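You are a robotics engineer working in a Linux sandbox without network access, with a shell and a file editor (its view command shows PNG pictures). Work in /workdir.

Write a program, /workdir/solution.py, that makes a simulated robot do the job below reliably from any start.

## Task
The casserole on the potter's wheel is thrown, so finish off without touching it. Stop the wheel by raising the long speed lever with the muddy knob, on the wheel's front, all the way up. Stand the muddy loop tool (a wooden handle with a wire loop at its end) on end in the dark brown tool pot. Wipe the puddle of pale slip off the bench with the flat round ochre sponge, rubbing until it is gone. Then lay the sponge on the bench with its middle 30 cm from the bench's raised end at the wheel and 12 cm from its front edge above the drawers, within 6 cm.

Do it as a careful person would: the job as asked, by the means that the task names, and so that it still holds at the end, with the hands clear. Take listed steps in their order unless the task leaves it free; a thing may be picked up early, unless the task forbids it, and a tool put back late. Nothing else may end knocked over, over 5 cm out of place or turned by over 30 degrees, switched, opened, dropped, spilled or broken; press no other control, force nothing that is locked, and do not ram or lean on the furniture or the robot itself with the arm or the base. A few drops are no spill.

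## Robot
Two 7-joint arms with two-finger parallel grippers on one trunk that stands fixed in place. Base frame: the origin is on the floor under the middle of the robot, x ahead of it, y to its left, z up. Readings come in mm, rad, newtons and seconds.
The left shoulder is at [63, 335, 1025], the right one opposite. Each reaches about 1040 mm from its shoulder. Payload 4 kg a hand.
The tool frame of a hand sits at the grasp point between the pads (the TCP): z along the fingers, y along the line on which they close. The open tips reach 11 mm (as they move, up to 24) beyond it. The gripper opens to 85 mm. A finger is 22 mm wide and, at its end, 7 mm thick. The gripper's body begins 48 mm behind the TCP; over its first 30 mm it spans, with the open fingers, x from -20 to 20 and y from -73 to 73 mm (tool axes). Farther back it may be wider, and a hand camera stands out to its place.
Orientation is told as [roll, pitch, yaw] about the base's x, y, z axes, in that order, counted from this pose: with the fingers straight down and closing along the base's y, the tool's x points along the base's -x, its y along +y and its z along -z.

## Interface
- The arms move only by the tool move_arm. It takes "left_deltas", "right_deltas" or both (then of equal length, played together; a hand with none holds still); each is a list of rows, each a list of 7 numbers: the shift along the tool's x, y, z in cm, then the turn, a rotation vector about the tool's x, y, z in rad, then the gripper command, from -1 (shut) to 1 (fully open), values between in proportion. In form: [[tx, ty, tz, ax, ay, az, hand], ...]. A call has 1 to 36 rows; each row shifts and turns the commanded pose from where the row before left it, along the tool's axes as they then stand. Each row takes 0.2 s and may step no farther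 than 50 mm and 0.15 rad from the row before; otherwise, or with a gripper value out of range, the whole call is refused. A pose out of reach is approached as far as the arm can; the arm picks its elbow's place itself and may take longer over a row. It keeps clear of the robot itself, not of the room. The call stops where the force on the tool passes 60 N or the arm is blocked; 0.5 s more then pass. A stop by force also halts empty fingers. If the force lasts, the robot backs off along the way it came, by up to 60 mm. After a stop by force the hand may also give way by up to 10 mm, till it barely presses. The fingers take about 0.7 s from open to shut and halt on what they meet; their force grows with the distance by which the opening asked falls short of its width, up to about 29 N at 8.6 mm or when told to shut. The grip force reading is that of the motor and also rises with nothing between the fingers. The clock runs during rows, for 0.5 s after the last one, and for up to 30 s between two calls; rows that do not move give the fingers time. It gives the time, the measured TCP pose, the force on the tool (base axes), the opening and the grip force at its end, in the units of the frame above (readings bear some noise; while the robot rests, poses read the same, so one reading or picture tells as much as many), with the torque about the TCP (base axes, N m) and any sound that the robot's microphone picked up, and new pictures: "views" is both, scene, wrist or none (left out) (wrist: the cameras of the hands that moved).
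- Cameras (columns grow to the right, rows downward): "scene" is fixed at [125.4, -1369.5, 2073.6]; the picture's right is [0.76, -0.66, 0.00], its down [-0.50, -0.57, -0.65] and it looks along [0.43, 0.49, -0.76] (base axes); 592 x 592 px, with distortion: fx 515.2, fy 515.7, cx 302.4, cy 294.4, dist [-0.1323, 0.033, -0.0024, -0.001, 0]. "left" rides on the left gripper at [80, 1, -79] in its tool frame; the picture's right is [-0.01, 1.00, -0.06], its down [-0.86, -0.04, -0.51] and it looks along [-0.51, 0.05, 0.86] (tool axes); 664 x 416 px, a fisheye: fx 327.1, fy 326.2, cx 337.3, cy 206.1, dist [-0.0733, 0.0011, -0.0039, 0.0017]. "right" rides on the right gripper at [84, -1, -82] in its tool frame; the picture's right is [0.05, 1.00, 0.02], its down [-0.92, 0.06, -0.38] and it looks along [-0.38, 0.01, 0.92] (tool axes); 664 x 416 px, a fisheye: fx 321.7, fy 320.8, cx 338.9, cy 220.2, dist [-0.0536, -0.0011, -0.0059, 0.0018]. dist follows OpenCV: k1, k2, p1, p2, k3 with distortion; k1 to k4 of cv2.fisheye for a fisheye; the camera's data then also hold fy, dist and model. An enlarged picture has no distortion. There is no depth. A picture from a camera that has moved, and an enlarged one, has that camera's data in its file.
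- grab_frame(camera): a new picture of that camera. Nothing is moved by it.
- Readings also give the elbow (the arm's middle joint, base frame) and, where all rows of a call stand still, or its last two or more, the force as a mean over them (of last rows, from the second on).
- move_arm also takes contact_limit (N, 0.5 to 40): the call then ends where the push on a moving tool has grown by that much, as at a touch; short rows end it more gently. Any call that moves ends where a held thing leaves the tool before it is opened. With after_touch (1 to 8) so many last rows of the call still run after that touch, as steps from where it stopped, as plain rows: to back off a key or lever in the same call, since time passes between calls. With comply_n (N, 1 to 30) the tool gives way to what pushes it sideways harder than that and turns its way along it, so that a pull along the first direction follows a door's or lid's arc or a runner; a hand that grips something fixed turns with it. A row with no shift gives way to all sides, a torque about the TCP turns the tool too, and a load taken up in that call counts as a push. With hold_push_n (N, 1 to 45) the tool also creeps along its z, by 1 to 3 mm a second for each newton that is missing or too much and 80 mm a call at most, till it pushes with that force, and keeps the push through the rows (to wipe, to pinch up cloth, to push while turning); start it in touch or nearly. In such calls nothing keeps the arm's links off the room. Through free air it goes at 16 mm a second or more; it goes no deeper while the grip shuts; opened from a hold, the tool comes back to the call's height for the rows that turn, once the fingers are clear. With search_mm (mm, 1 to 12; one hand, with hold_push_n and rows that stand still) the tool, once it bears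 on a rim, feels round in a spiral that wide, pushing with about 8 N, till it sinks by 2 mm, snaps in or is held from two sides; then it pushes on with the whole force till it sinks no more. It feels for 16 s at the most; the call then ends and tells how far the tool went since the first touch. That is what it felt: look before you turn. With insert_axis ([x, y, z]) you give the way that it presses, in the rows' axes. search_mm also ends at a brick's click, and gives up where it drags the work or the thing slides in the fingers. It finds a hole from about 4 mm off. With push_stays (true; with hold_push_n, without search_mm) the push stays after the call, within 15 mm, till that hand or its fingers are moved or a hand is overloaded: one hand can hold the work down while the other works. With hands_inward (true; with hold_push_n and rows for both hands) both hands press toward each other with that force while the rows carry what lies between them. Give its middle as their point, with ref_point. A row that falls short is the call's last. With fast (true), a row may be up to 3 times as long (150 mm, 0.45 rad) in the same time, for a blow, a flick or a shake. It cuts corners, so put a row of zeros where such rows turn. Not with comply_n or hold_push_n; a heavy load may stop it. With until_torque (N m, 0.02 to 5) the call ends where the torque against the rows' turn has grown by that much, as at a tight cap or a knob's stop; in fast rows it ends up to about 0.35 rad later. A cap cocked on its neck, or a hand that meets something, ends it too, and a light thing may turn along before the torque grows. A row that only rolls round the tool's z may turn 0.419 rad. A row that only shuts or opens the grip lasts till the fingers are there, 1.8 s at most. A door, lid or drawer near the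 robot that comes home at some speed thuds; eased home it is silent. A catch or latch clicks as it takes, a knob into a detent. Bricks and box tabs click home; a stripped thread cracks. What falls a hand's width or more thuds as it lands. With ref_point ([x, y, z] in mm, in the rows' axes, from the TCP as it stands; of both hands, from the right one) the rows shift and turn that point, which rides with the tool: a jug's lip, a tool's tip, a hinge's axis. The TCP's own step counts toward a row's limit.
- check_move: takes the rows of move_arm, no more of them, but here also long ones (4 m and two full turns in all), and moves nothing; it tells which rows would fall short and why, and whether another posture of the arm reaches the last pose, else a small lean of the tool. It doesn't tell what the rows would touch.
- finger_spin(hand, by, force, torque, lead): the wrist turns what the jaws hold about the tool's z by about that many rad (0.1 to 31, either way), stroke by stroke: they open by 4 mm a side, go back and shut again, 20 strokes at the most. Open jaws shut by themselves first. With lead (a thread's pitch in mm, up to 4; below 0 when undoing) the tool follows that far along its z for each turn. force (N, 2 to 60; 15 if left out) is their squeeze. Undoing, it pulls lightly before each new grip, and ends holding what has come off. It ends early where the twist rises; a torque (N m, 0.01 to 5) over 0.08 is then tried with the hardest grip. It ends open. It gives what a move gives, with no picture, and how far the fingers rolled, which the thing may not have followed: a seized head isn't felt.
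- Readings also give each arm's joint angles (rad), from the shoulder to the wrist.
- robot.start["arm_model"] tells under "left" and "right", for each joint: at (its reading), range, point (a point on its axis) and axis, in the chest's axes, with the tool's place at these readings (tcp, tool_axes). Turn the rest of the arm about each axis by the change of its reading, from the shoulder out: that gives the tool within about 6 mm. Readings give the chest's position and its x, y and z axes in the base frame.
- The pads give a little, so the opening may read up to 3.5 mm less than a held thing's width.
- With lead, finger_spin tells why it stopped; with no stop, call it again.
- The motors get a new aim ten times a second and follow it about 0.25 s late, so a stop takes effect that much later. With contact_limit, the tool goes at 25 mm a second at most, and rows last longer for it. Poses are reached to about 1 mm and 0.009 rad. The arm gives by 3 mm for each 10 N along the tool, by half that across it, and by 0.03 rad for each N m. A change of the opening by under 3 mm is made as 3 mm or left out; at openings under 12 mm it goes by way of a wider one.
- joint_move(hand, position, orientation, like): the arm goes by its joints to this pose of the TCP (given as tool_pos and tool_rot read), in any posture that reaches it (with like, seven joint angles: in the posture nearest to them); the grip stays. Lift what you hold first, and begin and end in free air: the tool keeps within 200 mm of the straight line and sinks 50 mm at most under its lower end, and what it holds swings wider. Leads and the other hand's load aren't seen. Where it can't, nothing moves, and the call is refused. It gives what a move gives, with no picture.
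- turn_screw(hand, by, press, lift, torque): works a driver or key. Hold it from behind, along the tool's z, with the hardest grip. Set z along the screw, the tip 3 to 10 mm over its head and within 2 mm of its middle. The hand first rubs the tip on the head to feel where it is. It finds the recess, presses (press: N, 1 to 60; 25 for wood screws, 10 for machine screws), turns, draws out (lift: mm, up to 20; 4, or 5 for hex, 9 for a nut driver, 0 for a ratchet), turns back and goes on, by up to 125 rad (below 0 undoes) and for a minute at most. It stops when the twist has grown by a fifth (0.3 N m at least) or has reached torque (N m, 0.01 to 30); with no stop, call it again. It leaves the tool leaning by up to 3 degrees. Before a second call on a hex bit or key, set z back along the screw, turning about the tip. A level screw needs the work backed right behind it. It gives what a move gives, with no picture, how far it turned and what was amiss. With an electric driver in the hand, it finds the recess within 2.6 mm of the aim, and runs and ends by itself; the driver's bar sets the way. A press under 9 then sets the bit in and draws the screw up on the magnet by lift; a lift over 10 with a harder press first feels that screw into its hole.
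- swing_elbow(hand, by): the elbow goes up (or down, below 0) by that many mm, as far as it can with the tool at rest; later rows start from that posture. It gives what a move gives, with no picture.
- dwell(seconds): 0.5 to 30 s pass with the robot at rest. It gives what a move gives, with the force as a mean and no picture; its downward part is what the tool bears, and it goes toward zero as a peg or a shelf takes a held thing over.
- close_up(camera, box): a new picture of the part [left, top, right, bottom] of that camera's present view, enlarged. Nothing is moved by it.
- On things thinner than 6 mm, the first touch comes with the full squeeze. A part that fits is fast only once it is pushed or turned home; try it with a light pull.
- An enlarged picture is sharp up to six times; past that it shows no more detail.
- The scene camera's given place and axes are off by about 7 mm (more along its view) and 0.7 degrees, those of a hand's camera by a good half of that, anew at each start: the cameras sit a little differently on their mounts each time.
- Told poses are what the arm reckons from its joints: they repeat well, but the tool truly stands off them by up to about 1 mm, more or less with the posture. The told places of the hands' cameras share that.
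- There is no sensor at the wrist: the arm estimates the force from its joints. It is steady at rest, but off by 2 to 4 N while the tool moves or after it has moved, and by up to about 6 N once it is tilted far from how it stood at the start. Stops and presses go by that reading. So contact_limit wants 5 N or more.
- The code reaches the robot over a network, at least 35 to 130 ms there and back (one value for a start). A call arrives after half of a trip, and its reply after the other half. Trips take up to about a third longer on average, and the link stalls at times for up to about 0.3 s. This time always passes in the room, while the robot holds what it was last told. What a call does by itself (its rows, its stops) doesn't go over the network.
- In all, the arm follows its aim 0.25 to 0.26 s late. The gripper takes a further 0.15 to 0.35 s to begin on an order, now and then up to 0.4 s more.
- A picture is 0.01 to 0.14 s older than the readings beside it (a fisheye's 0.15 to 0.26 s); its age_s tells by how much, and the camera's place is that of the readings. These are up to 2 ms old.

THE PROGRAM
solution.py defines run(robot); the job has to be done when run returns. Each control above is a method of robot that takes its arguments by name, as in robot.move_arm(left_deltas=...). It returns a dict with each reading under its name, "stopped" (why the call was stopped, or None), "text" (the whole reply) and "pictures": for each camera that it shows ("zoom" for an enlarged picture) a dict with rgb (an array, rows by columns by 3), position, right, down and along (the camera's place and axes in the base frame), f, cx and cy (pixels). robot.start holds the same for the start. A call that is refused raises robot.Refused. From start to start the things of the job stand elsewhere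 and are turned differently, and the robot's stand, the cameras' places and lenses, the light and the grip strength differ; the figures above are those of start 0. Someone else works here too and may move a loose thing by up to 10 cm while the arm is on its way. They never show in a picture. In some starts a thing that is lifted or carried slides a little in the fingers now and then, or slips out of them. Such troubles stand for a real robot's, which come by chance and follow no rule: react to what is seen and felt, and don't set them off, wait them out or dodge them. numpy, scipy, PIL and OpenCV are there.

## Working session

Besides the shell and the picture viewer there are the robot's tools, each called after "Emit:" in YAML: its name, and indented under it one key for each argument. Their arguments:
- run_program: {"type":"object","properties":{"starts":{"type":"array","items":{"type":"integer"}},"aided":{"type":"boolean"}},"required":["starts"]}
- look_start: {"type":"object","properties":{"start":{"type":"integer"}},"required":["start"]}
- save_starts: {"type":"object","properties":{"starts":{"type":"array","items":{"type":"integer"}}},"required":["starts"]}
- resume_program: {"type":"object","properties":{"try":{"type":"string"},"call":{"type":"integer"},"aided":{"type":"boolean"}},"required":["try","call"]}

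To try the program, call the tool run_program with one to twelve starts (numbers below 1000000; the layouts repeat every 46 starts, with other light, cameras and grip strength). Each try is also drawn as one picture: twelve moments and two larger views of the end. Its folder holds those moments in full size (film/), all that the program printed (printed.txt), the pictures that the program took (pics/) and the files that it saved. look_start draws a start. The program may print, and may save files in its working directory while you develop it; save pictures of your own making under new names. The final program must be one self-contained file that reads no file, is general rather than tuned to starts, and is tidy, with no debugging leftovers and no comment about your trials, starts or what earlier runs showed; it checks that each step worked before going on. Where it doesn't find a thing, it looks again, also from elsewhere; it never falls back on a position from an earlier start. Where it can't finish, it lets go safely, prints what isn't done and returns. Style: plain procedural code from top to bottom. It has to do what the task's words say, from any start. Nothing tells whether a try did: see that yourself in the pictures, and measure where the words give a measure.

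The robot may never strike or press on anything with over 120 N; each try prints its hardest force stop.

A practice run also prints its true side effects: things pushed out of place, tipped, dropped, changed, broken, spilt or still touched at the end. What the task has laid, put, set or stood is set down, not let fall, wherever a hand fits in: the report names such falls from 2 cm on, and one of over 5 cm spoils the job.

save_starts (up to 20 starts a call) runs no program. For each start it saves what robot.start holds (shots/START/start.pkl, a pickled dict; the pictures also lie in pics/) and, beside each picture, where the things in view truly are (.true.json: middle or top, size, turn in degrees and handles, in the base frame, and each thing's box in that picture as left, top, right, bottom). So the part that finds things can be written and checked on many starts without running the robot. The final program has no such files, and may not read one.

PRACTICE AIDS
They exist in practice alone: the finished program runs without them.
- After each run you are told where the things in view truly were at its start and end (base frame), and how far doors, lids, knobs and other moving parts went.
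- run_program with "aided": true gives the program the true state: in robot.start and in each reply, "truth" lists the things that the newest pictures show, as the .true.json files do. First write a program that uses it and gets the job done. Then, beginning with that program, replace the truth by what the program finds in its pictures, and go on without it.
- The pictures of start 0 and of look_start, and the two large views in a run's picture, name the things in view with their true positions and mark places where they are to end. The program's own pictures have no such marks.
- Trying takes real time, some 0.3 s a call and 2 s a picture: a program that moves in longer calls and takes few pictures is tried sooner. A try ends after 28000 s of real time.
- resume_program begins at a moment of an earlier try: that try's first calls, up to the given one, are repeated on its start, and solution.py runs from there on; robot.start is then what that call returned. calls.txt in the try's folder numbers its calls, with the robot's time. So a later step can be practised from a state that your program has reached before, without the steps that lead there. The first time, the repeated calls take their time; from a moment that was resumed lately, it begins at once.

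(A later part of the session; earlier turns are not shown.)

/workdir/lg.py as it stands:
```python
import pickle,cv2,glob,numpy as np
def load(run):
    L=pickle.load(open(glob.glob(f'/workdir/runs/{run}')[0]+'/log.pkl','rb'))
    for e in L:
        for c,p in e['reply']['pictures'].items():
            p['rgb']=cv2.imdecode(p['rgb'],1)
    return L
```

```bash
cd /workdir && cat o.sh tr.py pv.py; cat src/z_debug.py; cat pt.py; ls; ./o.sh 012_start18
```

```text
#!/bin/bash
# o.sh run [grep]
for d in runs/$1; do echo "== $d"; grep -v "the force on the tool changed by as much as was asked; the commanded pose now lies on the row's line, as far along as the tool got$" $d/out.txt | sed -E "s/: the force on the tool changed.*tool got//; s/; the commanded pose.*one//; s/np.float64//g; s/array//g; s/([0-9]\.[0-9]{2})[0-9]+/\1/g; s/ +/ /g; s/\[ /[/g" | grep -E "${2:-.}" | cut -c1-${3:-150}; done
from pt import *
import sys
run,a,b=sys.argv[1],int(sys.argv[2]),int(sys.argv[3]); name=sys.argv[4] if len(sys.argv)>4 else 'muddy loop tool'
L=load(run); t=0
for n,e in enumerate(L):
    r=e['reply']
    if 'left_tool_pos' in r: now=r; t=r['time_s']
    if a<=n<=b and e['bench'] is not None:
        job=fake(now,e['bench']); h=e['job'].get('busy') or 'right'; T=pose(job,h)
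        q=[q for q in r.get('truth',[]) if q['name']==name]
        print(n,e['call'][:5],[s for s in e['stack'] if s not in('play','move','go','call')][0],'t%.1f'%t,h[0],T[:3,3].round(),'tilt%.0f hd%.0f'%(np.arccos(-T[2,2])/DEG,np.arctan2(T[0,1],-T[1,1])/DEG),'w',opening(job,h),now[h+'_gripper_force'],'F',now[h+'_contact_force'],*([local(job,q[0]['centre']).round(),q[0].get('tilt')] if q else []),'STOP' if r.get('stopped') else '')
from pt import *
import sys
# pv.py height ncols run:n ...
H,nc=int(sys.argv[1]),int(sys.argv[2]); ims=[]; C={}
for a in sys.argv[3:]:
    run,ns=a.split(':'); L=C.setdefault(run,load(run))
    for n in ns.split(','):
        for c,p in L[int(n)]['reply']['pictures'].items():
            s=H/p['rgb'].shape[0]; im=cv2.resize(p['rgb'],None,fx=s,fy=s,interpolation=cv2.INTER_AREA); cv2.putText(im,run[9:]+' #'+n,(3,15),0,.5,(0,255,255)); ims.append(im)
save(mont(ims,nc),'my/a.png')
# ---- development logging
_T = {}
def _local(job, p): return apply(np.linalg.inv(job["bench"]), p)
def _aided(f):
    def g(*a):
        try: return f(*a)
        except KeyError: return ""
    return g
@_aided
def tb(job, frame):
    b = np.array(_T["pottery bench"]["top"]); d = np.array(_T["wheel speed lever"]["pivot"]) - b
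    D = np.linalg.inv(shift(b) @ turn(Z, np.arctan2(d[1], d[0]) - np.arctan2(823, -112.5)) @ shift([-350, 680, 0])) @ frame
    return "ERR %s" % np.array([*D[:3, 3], np.arctan2(D[1, 0], D[0, 0]) / DEG])
@_aided
def tl(job, pivot): return "ERR %s now %s" % (pivot - _local(job, _T["wheel speed lever"]["pivot"]), _T["wheel speed lever"]["now"])
@_aided
def tp(job, name, p): return "ERR %s" % (p - _local(job, _T[name]["centre"])[:2])
@_aided
def tt(job, line):
    t = _T["muddy loop tool"]
    return "ERR %s %.1f" % (apply(np.linalg.inv(lying(line)), _local(job, t["centre"])) - 24.5 * X, (t["yaw"] - (np.arctan2(job["bench"][1, 0], job["bench"][0, 0]) + line[2]) / DEG + 180) % 360 - 180)
@_aided
def th(job, hand, grip):
    t = _T["muddy loop tool"]
    return "HELD %s tilt %s" % (apply(grip @ np.linalg.inv(pose(job, hand)), _local(job, t["centre"])) - 24.5 * X, t["tilt"])
@_aided
def ts(job, hand):
    t = _T["muddy round sponge"]
    return "SPG %s tilt %s f %s" % (apply(np.linalg.inv(pose(job, hand)), _local(job, t["centre"])), t.get("tilt"), job["now"][hand + "_gripper_force"])
_run = run
def run(robot):
    import pickle, sys, time
    np.set_printoptions(precision=1, suppress=True, linewidth=200)
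    log = []
    def keep(name, kw, r):
        _T.update({t["name"]: t for t in r.get("truth", [])})
        r2 = {k: v for k, v in r.items() if k != "pictures"}
        r2["pictures"] = {c: {**p, "rgb": cv2.imencode(".png", p["rgb"])[1]} for c, p in r["pictures"].items()}
        f, names, bench, jb = sys._getframe(2), [], None, {}
        while f:
            names.append(f.f_code.co_name)
            if bench is None and "job" in f.f_locals: bench = f.f_locals["job"]["bench"].copy(); jb = {k: (v.copy() if hasattr(v, "copy") else v) for k, v in f.f_locals["job"].items() if k in ("load", "busy", "pot", "camera_error")}
            f = f.f_back
        log.append({"call": name, "kw": kw, "reply": r2, "stack": names, "bench": bench, "job": jb})
    class Spy:
        start, Refused = robot.start, robot.Refused
        def __getattr__(self, name):
            def call(**kw):
                try:
                    r = getattr(robot, name)(**kw)
                except robot.Refused as e:
                    print("   REFUSED", name, e); log.append({"call": name, "kw": kw, "reply": {"pictures": {}}, "stack": [], "bench": None}); raise
                keep(name, kw, r)
                odd = [l for l in r["text"].split("\n") if not l.startswith(("left_", "right_", "chest", "time_s", "left joints", "right joints", "stops so", "taken")) and "of its own" not in l]
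                if odd: print("   #%d t=%s %s" % (len(log) - 1, r.get("time_s"), name), " | ".join(odd)[:230])
                return r
            return call
    keep("start", {}, robot.start)
    t = time.process_time()
    try:
        _run(Spy())
    finally:
        pickle.dump(log, open("log.pkl", "wb"))
        print("cpu %.1f calls %d sim %s" % (time.process_time() - t, len(log), [e["reply"]["time_s"] for e in log if "time_s" in e["reply"]][-1]))


_run2 = run
def run(robot):
    import contextlib, io
    text = io.StringIO()
    try:
        with contextlib.redirect_stdout(text):
            _run2(robot)
    finally:
        open("out.txt", "w").write(text.getvalue())
        print("\n".join(l for l in text.getvalue().split("\n") if l.startswith(("Not", "Done", "The "))))
import pickle,time,glob
from lg import load
import geo
from geo import save,mont
for _p in ('a_head','b_move','c_see'): exec(compile(open(f'/workdir/src/{_p}.py').read(),_p,'exec'))
np.set_printoptions(precision=1,suppress=True,linewidth=200)
def true_bench(T):
    T={t['name']:t for t in T} if isinstance(T,list) else T
    b=np.array(T['pottery bench']['top']); d=np.array(T['wheel speed lever']['pivot'])-b
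    return shift(b)@turn(Z,np.arctan2(d[1],d[0])-np.arctan2(823,-112.5))@shift([-350,680,0])
def fake(now,bench,**k):
    return {'now':now,'bench':bench,'load':np.zeros((0,5)),'camera_error':dict.fromkeys(HANDS,np.zeros(3)),'pot':None,'busy':None,**k}
_c={}
def shots(run,*need,call=None):
    """yield (job, view, truth, entry)"""
    if run not in _c: _c.clear(); _c[run]=load(run)
    L=_c[run]; B=true_bench(L[0]['reply']['truth']) if 'truth' in L[0]['reply'] else None; truth={}
    for n,e in enumerate(L):
        r=e['reply']; e['n']=n
        if 'left_tool_pos' in r: now=r
        truth={**truth,**{t['name']:t for t in r.get('truth',[])}}
        if all((w[1:] not in e['stack']) if w[0]=='!' else (w in e['stack']) for w in need) and (call is None or e['call']==call):
            for c,p in r['pictures'].items():
                job=fake(now,B if B is not None else e['bench'],**{'camera_error':calib(run),**e.get('job',{})})
                yield job,make_view(job,p,e['kw'].get('camera',c)),truth,e
import os
def calib(run):
    f=f'/workdir/my/cal_{run.split("start")[1]}.pkl'
    if not os.path.exists(f):
        L=_c[run]; pickle.dump({h:camera_error(h,[L[0]['reply']]) for h in HANDS},open(f,'wb'))
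    return pickle.load(open(f,'rb'))
def local(job,p): return apply(np.linalg.inv(job['bench']),p)
def err(B,T):
    D=np.linalg.inv(T)@B; return np.array([*D[:3,3],np.arctan2(D[1,0],D[0,0])/DEG])
def u8(c): return np.nan_to_num(c).clip(0,255).astype(np.uint8).copy()
R8=[f'008_start{s}' for s in (1,3,5,9,17,18,24,30)]
R10=[f'010_start{s}' for s in (1,3,5,9,12,17,18,24,27,30)]
def true_tool(job,tr):
    t=tr['muddy loop tool']; yaw=t['yaw']*DEG-np.arctan2(job['bench'][1,0],job['bench'][0,0])
    return local(job,t['centre'])[:2]-65*np.array([np.cos(yaw),np.sin(yaw)]),yaw
build.sh
bx.sh
ed.py
geo.py
head0.py
kt.py
lg.py
mock.py
mockall.sh
mont.py
my
o.sh
pics
pm.py
pt.py
pv.py
runs
shots
solution.py
src
start0
t1.py
t2.py
t3.py
t4.py
t5.py
t6.py
t7.py
t8.py
t_cal.py
tab.py
tab2.py
tr.py
== runs/012_start18
bench 1.0 ERR [-2. -1.1 2. 0.1]
 approach the lever left 1.1
lever left [25. -50.] [242.3 141.5 -181.3] 11.02 ERR [2.5 -2.4 1.7] now 20.0
 push stopped in row 13 (left hand) [-2.6, -0.2, -2.8]
 lever after 30.94 ERR [2.5 -2.4 1.7] now 0.0
 approach the bench right 1.1
 approach the bench right 0.1
 touch [60. -380.] stopped in row 19 (right hand) -0.44 [-0.4, 0.7, 1.2]
 touch [60. -380.] stopped in row 8 (right hand) -0.33 [0.3, 1.4, 2.4]
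bench felt 1.0 ERR [-1.1 -1.6 1.6 0.1]
 approach the pot right 0.4
 seek the pot [217.7 -391.3 115. ] right None [0 55]
 approach the pot right 0.0
 seek the pot [130. -280. 115.] right [220.4 -388.7 115. ] [52 65]
 approach the pot right 0.4
 seek the pot [220.4 -388.7 115. ] right None [0 56]
 approach the pot right 0.2
 seek the pot [250. -160. 115.] right [220.7 -389.7 115. ] [62 64]
 approach the pot right 0.1
 seek the pot [220.7 -389.7 115. ] right None [6 63]
 approach the pot right 0.2
 seek the pot [220. -420. 115.] right None [0 56]
 approach the pot right 0.1
 seek the pot [90. -130. 115.] right [221.4 -389.7 115. ] [60 64]
 approach the pot right 0.1
 seek the pot [221.4 -389.7 115. ] right None [0 57]
 approach the pot right 0.4
 seek the pot [110. -300. 115.] right [221.4 -389. 115. ] [59 63]
 approach the pot right 0.2
 seek the pot [221.4 -389. 115. ] right [220.1 -388.7 115. ] [54 62]
 ochre in pot 0
pot [220.1 -388.7] False ERR [1.9 -0.6]
 scene pot [211.7 -400. ] [49 55]
 approach the loop tool right 0.4
 seek the loop tool [130 -280 0] right [90.6 -295.3 0. ] 48 140/96
tool [90.6 -295.3 4.7] ERR [-1.3 0. -1.1] -0.2
 scene pot [211.7 -400. ] [51 54]
 approach the loop tool right 0.5
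tool grip right 20 [24. 0.]
 stays [-82 73 63 65 69 34] ERR [-1.3 0. -1.1] -0.2
 stays [-81 72 55 63 50 44] ERR [-1.3 0. -1.1] -0.2
 stays [-80 69 55 64 45 54] ERR [-1.3 0. -1.1] -0.2
 width 15.2 [-1.1, -0.9, 3.5]
 approach the middle of the bench right 1.5
 approach the pot right 0.8
in pot [0. 120. 30.] 3 0.5 HELD [1.7 -0.2 -0.5] tilt 84
 scene pot [211.7 -400. ] [50 57]
 held? 15.2 24.0
 lowered 35.15 None [-0.2, -0.7, 1.1] HELD [1.2 -0.1 -0.7] tilt 84
 scene pot None [0 33]
 held? 15.2 23.6
 lowered -0.54 None [0.2, -0.6, 0.8] HELD [1.5 -0.5 -0.4] tilt 84
 approach the pot right 0.5
 seek the pot [220.1 -388.7 115. ] right None [0 60]
 approach the pot right 0.0
 seek the pot [130. -280. 115.] right [220.4 -388. 115. ] [43 64]
 approach the pot right 0.4
 seek the pot [220.4 -388. 115. ] right None [0 62]
 approach the pot right 0.2
 seek the pot [250. -160. 115.] right [223.1 -389.3 115. ] [40 63]
 approach the pot right 0.1
 seek the pot [223.1 -389.3 115. ] right None [6 64]
 approach the pot right 0.2
 seek the pot [220. -420. 115.] right None [0 55]
 approach the pot right 0.1
 seek the pot [90. -130. 115.] right [222.4 -389. 115. ] [52 63]
 approach the pot right 0.1
 seek the pot [222.4 -389. 115. ] right None [0 59]
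 approach the pot right 0.4
 seek the pot [110. -300. 115.] right None [6 64]
 approach the pot right 0.2
 seek the pot [120. -520. 115.] right [218.7 -389.7 115. ] [38 62]
 approach the pot right 0.1
 seek the pot [218.7 -389.7 115. ] right None [0 62]
The attempt failed: the pot was not found
 approach the pot right 0.4
 seek the pot [217.7 -391.3 115. ] right None [0 59]
 approach the pot right 0.0
 seek the pot [130. -280. 115.] right [221. -388.3 115. ] [49 64]
 approach the pot right 0.4
 seek the pot [221. -388.3 115. ] right None [0 58]
 approach the pot right 0.2
 seek the pot [250. -160. 115.] right [223.4 -389.3 115. ] [38 63]
 approach the pot right 0.1
 seek the pot [223.4 -389.3 115. ] right None [8 64]
 approach the pot right 0.2
 seek the pot [220. -420. 115.] right None [0 56]
 approach the pot right 0.1
 seek the pot [90. -130. 115.] right [223.4 -389. 115. ] [51 62]
 approach the pot right 0.1
 seek the pot [223.4 -389. 115. ] right None [0 63]
 approach the pot right 0.4
 seek the pot [110. -300. 115.] right None [10 63]
 approach the pot right 0.2
 seek the pot [120. -520. 115.] right [219.1 -389.3 115. ] [40 62]
 approach the pot right 0.1
 seek the pot [219.1 -389.3 115. ] right None [0 63]
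The attempt failed: the pot was not found
 approach the pot right 0.5
 seek the pot [217.7 -391.3 115. ] right None [0 61]
 approach the pot right 0.1
 seek the pot [130. -280. 115.] right [222. -388.7 115. ] [49 64]
 approach the pot right 0.5
 seek the pot [222. -388.7 115. ] right None [0 62]
 approach the pot right 0.2
 seek the pot [250. -160. 115.] right None [12 62]
 approach the pot right 0.3
 seek the pot [220. -420. 115.] right None [0 60]
 approach the pot right 0.2
 seek the pot [90. -130. 115.] right None [0 12]
 approach the pot right 0.5
 seek the pot [110. -300. 115.] right [221. -387.3 115. ] [40 63]
 approach the pot right 0.4
 seek the pot [221. -387.3 115. ] right None [4 64]
 approach the pot right 0.3
 seek the pot [120. -520. 115.] right [219.1 -389.3 115. ] [40 62]
 approach the pot right 0.2
 seek the pot [219.1 -389.3 115. ] right None [0 63]
The attempt failed: the pot was not found
 approach the pot right 0.6
 seek the pot [217.7 -391.3 115. ] right None [0 64]
 approach the pot right 0.3
 seek the pot [130. -280. 115.] right None [0 53]
 approach the pot right 0.3
 seek the pot [250. -160. 115.] right [222. -388.7 115. ] [45 63]
 approach the pot right 0.4
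 seek the pot [222. -388.7 115. ] right None [0 64]
 approach the pot right 0.3
 seek the pot [220. -420. 115.] right None [0 58]
 approach the pot right 0.2
 seek the pot [90. -130. 115.] right [222.7 -389. 115. ] [50 62]
 approach the pot right 0.2
 seek the pot [222.7 -389. 115. ] right None [0 60]
 approach the pot right 0.6
 seek the pot [110. -300. 115.] right None [0 64]
 approach the pot right 0.3
 seek the pot [120. -520. 115.] right None [23 62]
The attempt failed: the pot was not found
 approach the pot right 0.7
 seek the pot [217.7 -391.3 115. ] right None [0 59]
 approach the pot right 0.5
 seek the pot [130. -280. 115.] right [222.7 -389.3 115. ] [56 65]
 approach the pot right 0.7
 seek the pot [222.7 -389.3 115. ] right None [0 57]
 approach the pot right 0.5
 seek the pot [250. -160. 115.] right None [0 60]
 approach the pot right 0.5
 seek the pot [220. -420. 115.] right None [0 51]
 approach the pot right 0.4
 seek the pot [90. -130. 115.] right None [0 13]
 approach the pot right 0.5
 seek the pot [110. -300. 115.] right [221.1 -387.3 115. ] [39 63]
 approach the pot right 0.5
 seek the pot [221.1 -387.3 115. ] right [220.4 -387.7 115. ] [37 65]
 ochre in pot 97
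pot [220.4 -387.7] True ERR [2.2 0.4]
 approach the puddle right 0.5
 seek the puddle [229.5 -169.3 0. ] right [229.7 -167.8 0. ] [37 65]
 approach the sponge right 0.7
 seek the sponge [328.3 -81.7 0. ] right [329.6 -80.7 0. ] [61 63]
 approach the sponge right 2.0
sponge grip right [20. 54.] 0.0 None [0 0] ERR [1.2 0.6]
 held? 48.8 5.0
 approach the puddle right 0.5
rub 20.0 0.0 10 SPG [2.3 -0.7 37.5] tilt None f 3.7
 rubbed [0.7, -5.2, 4.2] SPG [10.2 1.3 30. ] tilt None f 5.2
 held? 48.1 3.6
 approach the wiped place right 1.6
 slip left 128 unseen 0 [[211.0, -104.0], [215.0, -104.0], [215.0, -96.0], [219.0, -100.0]]
 approach the puddle right 0.6
rub 20.0 0.0 6 SPG [-0.4 -0.4 38.7] tilt None f 3.2
 rubbed [0.3, -3.9, 3.8] SPG [10.4 2.7 31.5] tilt None f 4.7
 held? 47.7 2.7
 #273 t=412.3 move_arm stopped in row 4 (right hand): the held thing left the tool
The attempt failed: stopped in row 4 (right hand): the held thing left the tool
 held? 46.2 0.1
 approach the sponge right 0.7
 seek the sponge [328.3 -81.7 0. ] right None [0 0]
 approach the sponge right 0.3
 seek the sponge [130 -280 0] right None [0 0]
 approach the sponge right 0.2
 seek the sponge [250 -160 0] right None [0 0]
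 approach the sponge right 2.5
 seek the sponge [220 -420 0] right None [0 0]
 approach the sponge right 0.1
 seek the sponge [90 -130 0] right None [0 0]
 approach the sponge right 0.4
 seek the sponge [110 -300 0] right None [0 0]
 approach the sponge right 0.3
 seek the sponge [120 -520 0] right None [0 0]
The attempt failed: the sponge was not found
 approach the sponge right 0.9
 seek the sponge [328.3 -81.7 0. ] right None [0 0]
 approach the sponge right 0.4
 seek the sponge [130 -280 0] right None [0 0]
 approach the sponge right 0.3
 seek the sponge [250 -160 0] right None [0 0]
 approach the sponge right 2.7
 seek the sponge [220 -420 0] right None [0 0]
 approach the sponge right 0.2
 seek the sponge [90 -130 0] right None [0 0]
 approach the sponge right 0.6
 seek the sponge [110 -300 0] right None [0 0]
 approach the sponge right 0.4
 seek the sponge [120 -520 0] right None [0 0]
The attempt failed: the sponge was not found
 approach the sponge right 1.0
 seek the sponge [328.3 -81.7 0. ] right None [0 0]
 approach the sponge right 0.5
 seek the sponge [130 -280 0] right None [0 0]
 approach the sponge right 0.2
 seek the sponge [250 -160 0] right None [0 0]
 approach the sponge right 2.6
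 seek the sponge [220 -420 0] right None [0 0]
 approach the sponge right 0.2
 seek the sponge [90 -130 0] right None [0 0]
 approach the sponge right 0.4
 seek the sponge [110 -300 0] right None [0 0]
 approach the sponge right 0.4
 seek the sponge [120 -520 0] right None [0 0]
The attempt failed: the sponge was not found
 approach the sponge right 1.2
 seek the sponge [328.3 -81.7 0. ] right None [0 0]
 approach the sponge right 0.7
 seek the sponge [130 -280 0] right None [0 0]
 approach the sponge right 0.5
 seek the sponge [250 -160 0] right None [0 0]
 approach the sponge right 2.8
 seek the sponge [220 -420 0] right None [0 0]
 approach the sponge right 0.3
 seek the sponge [90 -130 0] right None [0 0]
 approach the sponge right 0.6
 seek the sponge [110 -300 0] right None [0 0]
 approach the sponge right 0.5
 seek the sponge [120 -520 0] right None [0 0]
The attempt failed: the sponge was not found
 approach the sponge right 1.3
 seek the sponge [328.3 -81.7 0. ] right None [0 0]
 approach the sponge right 0.8
 seek the sponge [130 -280 0] right None [0 0]
 approach the sponge right 0.3
 seek the sponge [250 -160 0] right None [0 0]
 approach the sponge right 2.9
 seek the sponge [220 -420 0] right None [0 0]
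 approach the sponge right 0.7
 seek the sponge [90 -130 0] right None [0 0]
 approach the sponge right 0.5
 seek the sponge [110 -300 0] right None [0 0]
 approach the sponge right 0.6
 seek the sponge [120 -520 0] right None [0 0]
The attempt failed: the sponge was not found
 approach the sponge right 0.9
 seek the sponge [328.3 -81.7 0. ] right None [0 0]
 approach the sponge right 0.6
 seek the sponge [130 -280 0] right None [0 0]
 approach the sponge right 0.5
 seek the sponge [250 -160 0] right None [0 0]
 approach the sponge right 3.0
 seek the sponge [220 -420 0] right None [0 0]
 approach the sponge right 0.6
 seek the sponge [90 -130 0] right None [0 0]
 approach the sponge right 0.8
 seek the sponge [110 -300 0] right None [0 0]
 approach the sponge right 0.7
 seek the sponge [120 -520 0] right None [0 0]
The attempt failed: the sponge was not found
 approach the sponge right 1.1
 seek the sponge [328.3 -81.7 0. ] right None [0 0]
 approach the sponge right 0.8
 seek the sponge [130 -280 0] right None [0 0]
 approach the sponge right 0.6
 seek the sponge [250 -160 0] right None [0 0]
 approach the sponge right 2.9
 seek the sponge [220 -420 0] right None [0 0]
 approach the sponge right 0.4
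 seek the sponge [90 -130 0] right None [0 0]
 approach the sponge right 1.0
 seek the sponge [110 -300 0] right None [0 0]
 approach the sponge right 0.5
 seek the sponge [120 -520 0] right None [0 0]
The attempt failed: the sponge was not found
Not done: wipe up the slip and lay the sponge at its place
cpu 77.6 calls 433 sim 651.6
```

```bash
cd /workdir && python - <<'E'
from pt import *
L=load('012_start18')
for n,e in enumerate(L):
    if e['reply']['pictures'] and n<300: print(n,e['call'][:5],list(e['reply']['pictures']),[s for s in e['stack'] if s in('look_into_pot','slip_left','pick_sponge','pick_tool','pot_stays','seek','wipe_and_lay')][:2],end=' | ')
E
echo; python tr.py 012_start18 245 282 "muddy round sponge"
```

```text
0 start ['scene', 'right', 'left'] [] | 4 grab_ ['left'] [] | 6 grab_ ['right'] [] | 9 grab_ ['left'] [] | 12 grab_ ['left'] [] | 18 grab_ ['left'] [] | 24 grab_ ['right'] [] | 34 grab_ ['right'] ['seek', 'look_into_pot'] | 37 grab_ ['right'] ['seek', 'look_into_pot'] | 40 grab_ ['right'] ['seek', 'look_into_pot'] | 43 grab_ ['right'] ['seek', 'look_into_pot'] | 46 grab_ ['right'] ['seek', 'look_into_pot'] | 49 grab_ ['right'] ['seek', 'look_into_pot'] | 52 grab_ ['right'] ['seek', 'look_into_pot'] | 55 grab_ ['right'] ['seek', 'look_into_pot'] | 58 grab_ ['right'] ['seek', 'look_into_pot'] | 61 grab_ ['right'] ['seek', 'look_into_pot'] | 62 close ['zoom'] ['pot_stays'] | 65 grab_ ['right'] ['seek'] | 66 close ['zoom'] ['seek'] | 67 close ['zoom'] ['pot_stays'] | 71 grab_ ['right'] ['pick_tool'] | 74 grab_ ['right'] ['pick_tool'] | 77 grab_ ['right'] ['pick_tool'] | 83 close ['zoom'] ['pot_stays'] | 86 close ['zoom'] ['pot_stays'] | 94 grab_ ['right'] ['seek', 'look_into_pot'] | 97 grab_ ['right'] ['seek', 'look_into_pot'] | 100 grab_ ['right']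 ['seek', 'look_into_pot'] | 103 grab_ ['right'] ['seek', 'look_into_pot'] | 106 grab_ ['right'] ['seek', 'look_into_pot'] | 109 grab_ ['right'] ['seek', 'look_into_pot'] | 112 grab_ ['right'] ['seek', 'look_into_pot'] | 115 grab_ ['right'] ['seek', 'look_into_pot'] | 118 grab_ ['right'] ['seek', 'look_into_pot'] | 121 grab_ ['right'] ['seek', 'look_into_pot'] | 124 grab_ ['right'] ['seek', 'look_into_pot'] | 128 grab_ ['right'] ['seek', 'look_into_pot'] | 131 grab_ ['right'] ['seek', 'look_into_pot'] | 134 grab_ ['right'] ['seek', 'look_into_pot'] | 137 grab_ ['right'] ['seek', 'look_into_pot'] | 140 grab_ ['right'] ['seek', 'look_into_pot'] | 143 grab_ ['right'] ['seek', 'look_into_pot'] | 146 grab_ ['right'] ['seek', 'look_into_pot'] | 149 grab_ ['right'] ['seek', 'look_into_pot'] | 152 grab_ ['right'] ['seek', 'look_into_pot'] | 155 grab_ ['right'] ['seek', 'look_into_pot'] | 158 grab_ ['right'] ['seek', 'look_into_pot'] | 162 grab_ ['right'] ['seek', 'look_into_pot'] | 165 grab_ ['right'] ['seek', 'look_into_pot'] | 168 grab_ ['right'] ['seek', 'look_into_pot'] | 171 grab_ ['right'] ['seek', 'look_into_pot'] | 174 grab_ ['right'] ['seek', 'look_into_pot'] | 177 grab_ ['right'] ['seek', 'look_into_pot'] | 180 grab_ ['right'] ['seek', 'look_into_pot'] | 183 grab_ ['right'] ['seek', 'look_into_pot'] | 186 grab_ ['right'] ['seek', 'look_into_pot'] | 189 grab_ ['right'] ['seek', 'look_into_pot'] | 193 grab_ ['right'] ['seek', 'look_into_pot'] | 196 grab_ ['right'] ['seek', 'look_into_pot'] | 199 grab_ ['right'] ['seek', 'look_into_pot'] | 202 grab_ ['right'] ['seek', 'look_into_pot'] | 205 grab_ ['right'] ['seek', 'look_into_pot'] | 208 grab_ ['right'] ['seek', 'look_into_pot'] | 211 grab_ ['right'] ['seek', 'look_into_pot'] | 214 grab_ ['right'] ['seek', 'look_into_pot']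 | 217 grab_ ['right'] ['seek', 'look_into_pot'] | 221 grab_ ['right'] ['seek', 'look_into_pot'] | 224 grab_ ['right'] ['seek', 'look_into_pot'] | 227 grab_ ['right'] ['seek', 'look_into_pot'] | 230 grab_ ['right'] ['seek', 'look_into_pot'] | 233 grab_ ['right'] ['seek', 'look_into_pot'] | 236 grab_ ['right'] ['seek', 'look_into_pot'] | 239 grab_ ['right'] ['seek', 'look_into_pot'] | 242 grab_ ['right'] ['seek', 'look_into_pot'] | 245 grab_ ['right'] ['seek', 'wipe_and_lay'] | 248 grab_ ['right'] ['seek', 'wipe_and_lay'] | 252 grab_ ['right'] ['pick_sponge', 'wipe_and_lay'] | 266 grab_ ['right'] ['slip_left', 'wipe_and_lay'] | 267 close ['zoom'] ['slip_left', 'wipe_and_lay'] | 279 grab_ ['right'] ['seek', 'wipe_and_lay'] | 282 grab_ ['right'] ['seek', 'wipe_and_lay'] | 285 grab_ ['right'] ['seek', 'wipe_and_lay'] | 288 grab_ ['right'] ['seek', 'wipe_and_lay'] | 291 grab_ ['right'] ['seek', 'wipe_and_lay'] | 294 grab_ ['right'] ['seek', 'wipe_and_lay'] | 297 grab_ ['right'] ['seek', 'wipe_and_lay'] | 
245 grab_ picture t341.2 r [ 141. -146.  216.] tilt26 hd-15 w 85.1 0.0 F [-0.6, -1.4, 1.2] [328. -81.  10.] None 
246 move_ approach t343.9 r [215. -81. 150.] tilt36 hd0 w 85.1 0.1 F [0.7, -0.8, 0.7] [328. -81.  10.] None 
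247 dwell picture t345.0 r [215. -81. 150.] tilt36 hd0 w 85.1 0.2 F [0.7, -1.1, 1.2] [328. -81.  10.] None 
248 grab_ picture t345.0 r [215. -81. 150.] tilt36 hd0 w 85.1 0.2 F [0.7, -1.1, 1.2] [328. -81.  10.] None 
249 move_ approach t348.4 r [295. -94. 130.] tilt54 hd20 w 85.1 0.0 F [0.9, -0.6, -0.4] [328. -81.  10.] None 
250 move_ pick_sponge t350.8 r [295. -93.  46.] tilt54 hd20 w 85.1 0.0 F [1.7, 0.8, 0.1] [328. -81.  10.] None 
251 dwell picture t351.9 r [295. -93.  46.] tilt54 hd20 w 85.1 0.0 F [1.7, 0.8, 0.0] [328. -81.  10.] None 
252 grab_ picture t351.9 r [295. -93.  46.] tilt54 hd20 w 85.1 0.0 F [1.7, 0.8, 0.0] [328. -81.  10.] None 
253 move_ pick_sponge t355.1 r [309. -87.  19.] tilt54 hd20 w 85.1 0.1 F [1.8, -0.8, -1.1] [328. -81.  10.] None 
254 move_ ease_fingers t364.9 r [301. -90.  25.] tilt54 hd20 w 47.4 5.2 F [1.5, 0.7, 0.9] [329. -80.  10.] None 
255 dwell still_held t366.0 r [301. -90.  24.] tilt54 hd20 w 48.8 5.0 F [0.7, 0.1, 1.5] [329. -80.  10.] None 
256 move_ pick_sponge t367.4 r [301. -91.  55.] tilt54 hd20 w 48.8 3.4 F [1.0, -0.9, -1.1] [329. -80.  36.] None 
257 move_ approach t369.1 r [ 243. -109.   58.] tilt48 hd20 w 48.8 3.7 F [1.9, -1.0, 0.5] [270. -99.  34.] None 
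258 move_ rub t371.1 r [ 243. -109.   24.] tilt48 hd20 w 48.5 5.6 F [0.5, -1.0, 2.8] [270. -99.   9.] None 
259 move_ rub t379.0 r [ 178. -190.   23.] tilt48 hd20 w 48.5 5.0 F [2.0, -4.5, 3.9] [ 206. -182.   10.] None 
260 move_ rub t386.8 r [ 200. -223.   23.] tilt48 hd20 w 48.5 5.5 F [0.7, -5.4, 4.3] [ 228. -214.   10.] None 
261 move_ rub t393.0 r [ 244. -114.   23.] tilt48 hd20 w 48.5 5.2 F [0.7, -5.2, 4.2] [ 272. -105.   10.] None 
262 move_ rub t394.4 r [ 241. -105.   54.] tilt48 hd21 w 48.1 4.3 F [0.5, -1.0, -1.3] [268. -94.  31.] None 
263 dwell still_held t395.5 r [ 242. -105.   55.] tilt48 hd21 w 48.1 3.6 F [0.5, -1.1, -1.3] [269. -95.  31.] None 
264 move_ approach t398.4 r [160.  -9.  66.] tilt26 hd-0 w 48.1 4.2 F [0.6, -0.4, 1.8] [179.  -8.  32.] None 
265 dwell picture t399.5 r [160.  -9.  66.] tilt26 hd-0 w 48.1 3.9 F [0.5, -0.5, 1.8] [179.  -8.  32.] None 
266 grab_ picture t399.5 r [160.  -9.  66.] tilt26 hd-0 w 48.1 3.9 F [0.5, -0.5, 1.8] [179.  -8.  32.] None 
267 close close_up t399.5 r [160.  -9.  66.] tilt26 hd-0 w 48.1 3.9 F [0.5, -0.5, 1.8] [179.  -8.  32.] None 
268 move_ approach t402.0 r [205. -97.  58.] tilt48 hd20 w 47.7 3.2 F [0.7, 0.1, 0.3] [231. -87.  31.] None 
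269 move_ rub t403.4 r [206. -97.  25.] tilt48 hd20 w 48.5 4.8 F [-0.3, -2.6, 4.2] [233. -87.   9.] None 
270 move_ rub t408.1 r [ 205. -101.   23.] tilt48 hd20 w 48.5 4.7 F [0.3, -3.9, 3.8] [235. -93.   9.] None 
271 move_ rub t409.3 r [204. -94.  54.] tilt48 hd20 w 47.7 3.2 F [0.3, -1.1, -1.3] [234. -82.  27.] None 
272 dwell still_held t410.4 r [204. -94.  54.] tilt48 hd20 w 47.7 2.7 F [0.2, -1.0, -1.1] [235. -82.  26.] None 
273 move_ approach t412.3 r [159.  -9.  67.] tilt26 hd0 w 46.2 0.1 F [0.1, -1.8, 0.8] [204. -32.  16.] None STOP
274 dwell still_held t413.4 r [159.  -9.  67.] tilt26 hd0 w 46.2 0.1 F [-0.7, -2.1, 0.4] [204. -32.  16.] None 
275 move_ back_off t416.2 r [137.  -9. 201.] tilt26 hd0 w 46.2 0.0 F [-0.4, 0.4, 0.9] [204. -32.  16.] None 
276 move_ set_fingers t417.8 r [137.  -9. 201.] tilt26 hd0 w 85.1 0.1 F [-0.2, 0.3, 0.8] [204. -32.  16.] None 
277 move_ approach t419.9 r [215. -81. 150.] tilt36 hd0 w 85.1 0.0 F [-0.2, -2.0, 1.6] [204. -32.  16.] None 
278 dwell picture t421.1 r [215. -81. 150.] tilt36 hd0 w 85.1 0.0 F [0.0, -1.8, 1.6] [204. -32.  16.] None 
279 grab_ picture t421.1 r [215. -81. 150.] tilt36 hd0 w 85.1 0.0 F [0.0, -1.8, 1.6] [204. -32.  16.] None 
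280 move_ approach t423.7 r [  74. -280.  177.] tilt17 hd0 w 85.1 0.0 F [0.0, -0.2, 0.8] [204. -32.  16.] None 
281 dwell picture t424.9 r [  74. -280.  177.] tilt16 hd0 w 85.1 0.0 F [0.3, -0.9, 0.8] [204. -32.  16.] None 
282 grab_ picture t424.9 r [  74. -280.  177.] tilt16 hd0 w 85.1 0.0 F [0.3, -0.9, 0.8] [204. -32.  16.] None 
```

```bash
cd /workdir && ./o.sh 012_start17 | grep -v approach | tail -n +8;  ./o.sh 012_start4 | grep -v approach | tail -n +8
```

```text
bench felt 1.0 ERR [-0.2 -0.3 0.7 0.2]
 seek the pot [200.4 -378. 115. ] right [202.1 -376.7 115. ] [46 59]
 ochre in pot 13
pot [202.1 -376.7] False ERR [-0.1 -0.1]
 scene pot [204.8 -390. ] [41 47]
 seek the loop tool [130 -280 0] right [38. -337.3 0. ] 43 103/68
 seek the loop tool [38. -337.3 0. ] right [39.1 -339.9 0. ] 53 145/99
tool [39.1 -339.9 5.8] ERR [-2.2 1.8 -0.2] -0.1
 scene pot [204.8 -389.7] [41 48]
tool grip right 5 [0. 0.]
 stays [0 56 57 72 68 60] ERR [-2.2 1.8 -0.2] -0.1
 stays [0 58 54 72 71 50] ERR [-2.2 1.8 -0.2] -0.1
 stays [0 -2 39 65 72 35] ERR [-2.2 1.8 -0.2] -0.1
 width 15.2 [2.0, -2.1, 1.5]
 #55 t=101.2 move_arm stopped in row 4 (right hand): the held thing left the tool
The attempt failed: stopped in row 4 (right hand): the held thing left the tool
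 held? 0.0 32.4
 #57 t=103.0 move_arm stopped in row 1 (right hand): the held thing left the tool
 seek the pot [200.4 -378. 115. ] right None [0 51]
 seek the pot [130. -280. 115.] right None [0 59]
 seek the pot [250. -160. 115.] right None [0 0]
 seek the pot [220. -420. 115.] right None [0 44]
 seek the pot [90. -130. 115.] right None [0 60]
 seek the pot [110. -300. 115.] right [200.4 -377.3 115. ] [27 55]
 seek the pot [200.4 -377.3 115. ] right [201.1 -377.3 115. ] [27 53]
 ochre in pot 0
pot [201.1 -377.3] False ERR [-1.1 -0.8]
 scene pot [204.8 -389.7] [37 47]
 seek the loop tool [130 -280 0] right None 59 96/90
 seek the loop tool [250 -160 0] right None 59 96/90
 seek the loop tool [220 -420 0] right [124.6 -416.9 0. ] 42 137/76
 seek the loop tool [124.6 -416.9 0. ] right [124.5 -416.8 0. ] 51 157/103
tool [124.5 -416.8 5.9] ERR [-0.2 2.2 -0.2] 0.4
 scene pot [204.8 -389.7] [39 48]
tool grip right 10 [8. 0.]
 stays [-65 75 71 77 75 27] ERR [-0.2 2.2 -0.2] 0.4
 stays [-65 73 74 75 75 38] ERR [-0.2 2.2 -0.2] 0.4
 stays [-65 46 71 75 74 38] ERR [-0.2 2.2 -0.2] 0.4
 width 15.2 [0.1, 0.7, 0.0]
 #109 t=168.0 move_arm stopped in row 2 (right hand): the held thing left the tool
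The attempt failed: stopped in row 2 (right hand): the held thing left the tool
 held? 0.0 32.2
 seek the pot [200.4 -378. 115. ] right [202.1 -376.7 115. ] [46 54]
 ochre in pot 5
pot [202.1 -376.7] False ERR [-0.1 -0.1]
 scene pot [204.8 -390. ] [41 47]
 seek the loop tool [130 -280 0] right [128. -445.5 0. ] 60 162/101
 seek the loop tool [128. -445.5 0. ] right [126.4 -444.9 0. ] 52 157/100
tool [126.4 -444.9 5.8] ERR [0.1 1.6 -0.2] 1.5
 scene pot [204.8 -389.7] [40 47]
tool grip right 10 [8. 0.]
 stays [-62 80 74 70 72 37] ERR [0.1 1.6 -0.2] 1.5
 stays [-64 78 76 75 71 60] ERR [0.1 1.6 -0.2] 1.5
 stays [-64 51 75 77 71 59] ERR [0.1 1.6 -0.2] 1.5
 width 15.2 [1.5, -0.3, -0.1]
in pot [0. -120. 30.] 177 0.62 HELD [-0.6 0.1 -1. ] tilt 80
 scene pot [204.8 -390. ] [44 51]
 held? 15.2 39.8
 lowered 34.42 None [2.6, -0.3, 0.0] HELD [2.3 0.4 -3.9] tilt 82
 scene pot None [0 54]
 held? 15.2 39.9
 lowered 1.72 None [0.8, -1.2, 4.7] HELD [2.6 0.7 -3.8] tilt 82
 seek the pot [202.1 -376.7 115. ] right [201.1 -379.7 115. ] [51 57]
 ochre in pot 66
pot [201.1 -379.7] True ERR [-1.1 -3.1]
 seek the puddle [227.6 -171.1 0. ] right [227.1 -170.1 0. ] 28 -13/-14
 seek the sponge [326.3 -84. 0. ] right [327.9 -82.7 0. ] [60 63]
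sponge grip right [20. 12.] 0.0 [327.9 -83. ] [59 62] ERR [0.2 0.2]
 held? 48.4 4.0
rub 20.0 0.0 12 SPG [24.3 0.7 13.5] tilt None f 3.4
 rubbed [-0.2, 0.3, -0.5] SPG [24.7 1.6 13.2] tilt None f 4.5
 held? 48.4 4.0
 slip left 128 unseen 0 [[231.0, -104.0], [235.0, -104.0], [235.0, -96.0], [239.0, -100.0]]
rub -10.0 0.0 6 SPG [24. 0.7 15.2] tilt None f 3.5
 rubbed [1.0, 1.0, 0.5] SPG [23.4 1.3 13.3] tilt None f 4.5
 held? 48.4 4.2
 slip left 0 unseen 0 []
laid [120.5 -301.7] [61 67] ERR [-0.1 1.5]
 slip left 0 unseen 0 []
Done.
cpu 38.4 calls 204 sim 342.2
bench felt 1.0 ERR [-0.8 -1.1 0.1 -0. ]
 seek the pot [232.7 -381.3 115. ] right [235. -382.7 115. ] [47 55]
 ochre in pot 3
pot [235. -382.7] False ERR [-1. 1.2]
 scene pot [232.7 -363.7] [59 62]
 seek the loop tool [130 -280 0] right [77.5 -332.9 0. ] 53 165/109
 seek the loop tool [77.5 -332.9 0. ] right [78.1 -332.3 0. ] 53 161/112
tool [78.1 -332.3 1. ] ERR [-1.2 -0.7 -0.6] -0.3
 scene pot [232.7 -363.7] [59 63]
tool grip right 15 [16. 0.]
 stays [-65 56 59 74 74 57] ERR [-1.2 -0.7 -0.6] -0.3
 stays [-64 51 64 76 70 57] ERR [-1.2 -0.7 -0.6] -0.3
 stays [-71 18 70 74 66 65] ERR [-1.2 -0.7 -0.6] -0.3
 width 15.2 [0.3, -2.3, 1.4]
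 #57 t=92.5 move_arm stopped in row 2 (right hand): the held thing left the tool
The attempt failed: stopped in row 2 (right hand): the held thing left the tool
 held? 0.0 34.2
 seek the pot [232.7 -381.3 115. ] right [234.3 -385. 115. ] [52 60]
 ochre in pot 0
pot [234.3 -385. ] False ERR [-1.7 -1.1]
 scene pot [230. -365.] [57 62]
 seek the loop tool [130 -280 0] right [115.7 -327.3 0. ] 52 152/105
tool [115.7 -327.3 1. ] ERR [-0.9 -0.7 0.4] 1.0
 scene pot None [0 54]
tool grip right 20 [24. 0.]
 stays [-60 74 62 74 64 58] ERR [-0.9 -0.7 0.4] 1.0
 stays [-70 76 72 75 63 65] ERR [-0.9 -0.7 0.4] 1.0
 stays [-71 69 74 72 56 65] ERR [-0.9 -0.7 0.4] 1.0
 width 15.7 [-0.5, -2.8, 4.9]
in pot [0. 120. 30.] 183 0.5 HELD [-0.9 -0.5 -0.2] tilt 86
 scene pot None [0 0]
 held? 15.2 43.0
 lowered 33.67 None [-1.9, 1.5, -0.9] HELD [0.2 -0.1 -2. ] tilt 86
 scene pot None [0 0]
 held? 15.2 43.4
 lowered -0.22 None [-1.8, 0.9, 0.7] HELD [0.2 -0.5 -1.6] tilt 85
 seek the pot [234.3 -385. 115. ] right [235. -385.3 115. ] [48 59]
 ochre in pot 75
pot [235. -385.3] True ERR [-1. -1.4]
 seek the puddle [226.4 -168.8 0. ] right [228.2 -167. 0. ] [48 59]
 seek the sponge [326.9 -81. 0. ] right [328.2 -80. 0. ] [57 60]
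sponge grip right [20. 12.] 0.0 [327.9 -81. ] [49 54] ERR [-0. 0.5]
 held? 48.3 3.7
rub 20.0 0.0 12 SPG [23.8 1. 12.9] tilt None f 4.4
 rubbed [-0.7, -1.3, 1.0] SPG [23.9 0.9 11.7] tilt None f 4.4
 held? 48.3 3.9
 slip left 128 unseen 0 [[235.0, -104.0], [239.0, -108.0], [239.0, -100.0], [243.0, -104.0]]
rub -10.0 0.0 6 SPG [23.6 1.3 14.4] tilt None f 4.2
 rubbed [1.4, -1.7, -1.0] SPG [24.2 1.2 13.4] tilt None f 4.5
 held? 48.3 4.5
 slip left 0 unseen 0 []
laid [120.8 -299. ] [52 56] ERR [-1.8 0.3]
 slip left 0 unseen 0 []
Done.
cpu 31.7 calls 147 sim 254.0
```

```bash
cd /workdir && python - <<'E'
from pt import *
L=load('012_start17')
print([n for n,e in enumerate(L) if e['reply']['pictures'] and 'look_into_pot' in e['stack']])
E
python pv.py 312 3 012_start18:34,94,279 012_start17:61,64,70; python tr.py 012_start17 50 58;  python tr.py 012_start17 105 111; python tr.py 012_start4 53 59
```

```text
[32, 61, 64, 67, 70, 73, 76, 79, 115, 152, 153]
50 move_ pick_tool t94.9 r [  18. -328.   24.] tilt0 hd150 w 42.4 0.0 F [2.0, -1.0, 2.0] [  59. -349.    7.] 1 
51 dwell picture t95.9 r [  19. -328.   24.] tilt0 hd150 w 42.4 0.1 F [2.0, -1.0, 2.0] [  59. -349.    7.] 1 
52 grab_ picture t95.9 r [  19. -328.   24.] tilt0 hd150 w 42.4 0.1 F [2.0, -1.0, 2.0] [  59. -349.    7.] 1 
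53 move_ set_fingers t98.3 r [  19. -328.   24.] tilt0 hd150 w 15.2 39.7 F [2.0, -2.1, 1.5] [  59. -351.    7.] 1 
54 move_ pick_tool t99.3 r [  19. -329.   39.] tilt0 hd150 w 15.2 39.7 F [2.3, 0.8, -1.0] [  59. -351.   21.] 1 
55 move_ approach t101.2 r [ 108. -409.   49.] tilt0 hd150 w 0.0 32.3 F [3.0, 0.6, 0.7] [ 148. -424.    7.] 1 STOP
56 dwell still_held t102.3 r [ 108. -409.   49.] tilt0 hd150 w 0.0 32.4 F [3.1, 0.6, 0.7] [ 148. -424.    7.] 1 
57 move_ back_off t103.0 r [ 107. -409.   68.] tilt0 hd150 w 0.0 32.4 F [1.2, -1.2, -0.6] [ 148. -424.    7.] 1 STOP
58 move_ set_fingers t105.0 r [ 108. -409.   68.] tilt0 hd150 w 85.2 0.1 F [1.1, -1.1, -0.3] [ 148. -424.    7.] 1 
105 dwell picture t163.3 r [ 103. -408.   25.] tilt8 hd158 w 42.4 0.0 F [1.0, 0.6, -0.9] [ 148. -424.    7.] 1 
106 grab_ picture t163.3 r [ 103. -408.   25.] tilt8 hd158 w 42.4 0.0 F [1.0, 0.6, -0.9] [ 148. -424.    7.] 1 
107 move_ set_fingers t165.0 r [ 103. -408.   26.] tilt8 hd158 w 15.2 40.2 F [0.1, 0.7, 0.0] [ 148. -425.    7.] 1 
108 move_ pick_tool t166.7 r [ 102. -407.   39.] tilt8 hd158 w 15.2 39.9 F [2.2, -1.9, -0.6] [ 147. -425.   20.] 2 
109 move_ approach t168.0 r [ 103. -449.   50.] tilt8 hd158 w 0.0 32.4 F [1.9, 1.8, 1.3] [ 148. -455.    7.] 43 STOP
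110 dwell still_held t169.1 r [ 103. -449.   50.] tilt8 hd158 w 0.0 32.2 F [1.9, 1.8, 1.3] [ 149. -454.    7.] 46 
111 move_ back_off t171.2 r [  96. -446.  200.] tilt8 hd158 w 0.0 31.8 F [1.4, -0.1, 0.0] [ 149. -454.    7.] 46 
53 dwell picture t88.6 r [  64. -352.   26.] tilt16 hd-125 w 41.9 0.1 F [-0.2, -2.0, 1.3] [  92. -314.    7.] 1 
54 grab_ picture t88.6 r [  64. -352.   26.] tilt16 hd-125 w 41.9 0.1 F [-0.2, -2.0, 1.3] [  92. -314.    7.] 1 
55 move_ set_fingers t90.2 r [  64. -352.   26.] tilt16 hd-125 w 15.2 42.6 F [0.3, -2.3, 1.4] [  92. -314.    7.] 1 
56 move_ pick_tool t91.1 r [  65. -353.   40.] tilt16 hd-125 w 15.2 43.5 F [0.9, -2.2, 0.2] [  92. -315.   21.] 1 
57 move_ approach t92.5 r [ 123. -352.   50.] tilt16 hd-125 w 0.0 34.5 F [1.1, -1.0, 0.7] [ 129. -308.    8.] 46 STOP
58 dwell still_held t93.5 r [ 123. -352.   50.] tilt16 hd-125 w 0.0 34.2 F [1.1, -1.1, 0.7] [ 129. -308.    8.] 46 
59 move_ back_off t95.7 r [ 116. -363.  201.] tilt16 hd-125 w 0.0 35.2 F [1.2, -1.4, -1.2] [ 129. -308.    8.] 46 
```

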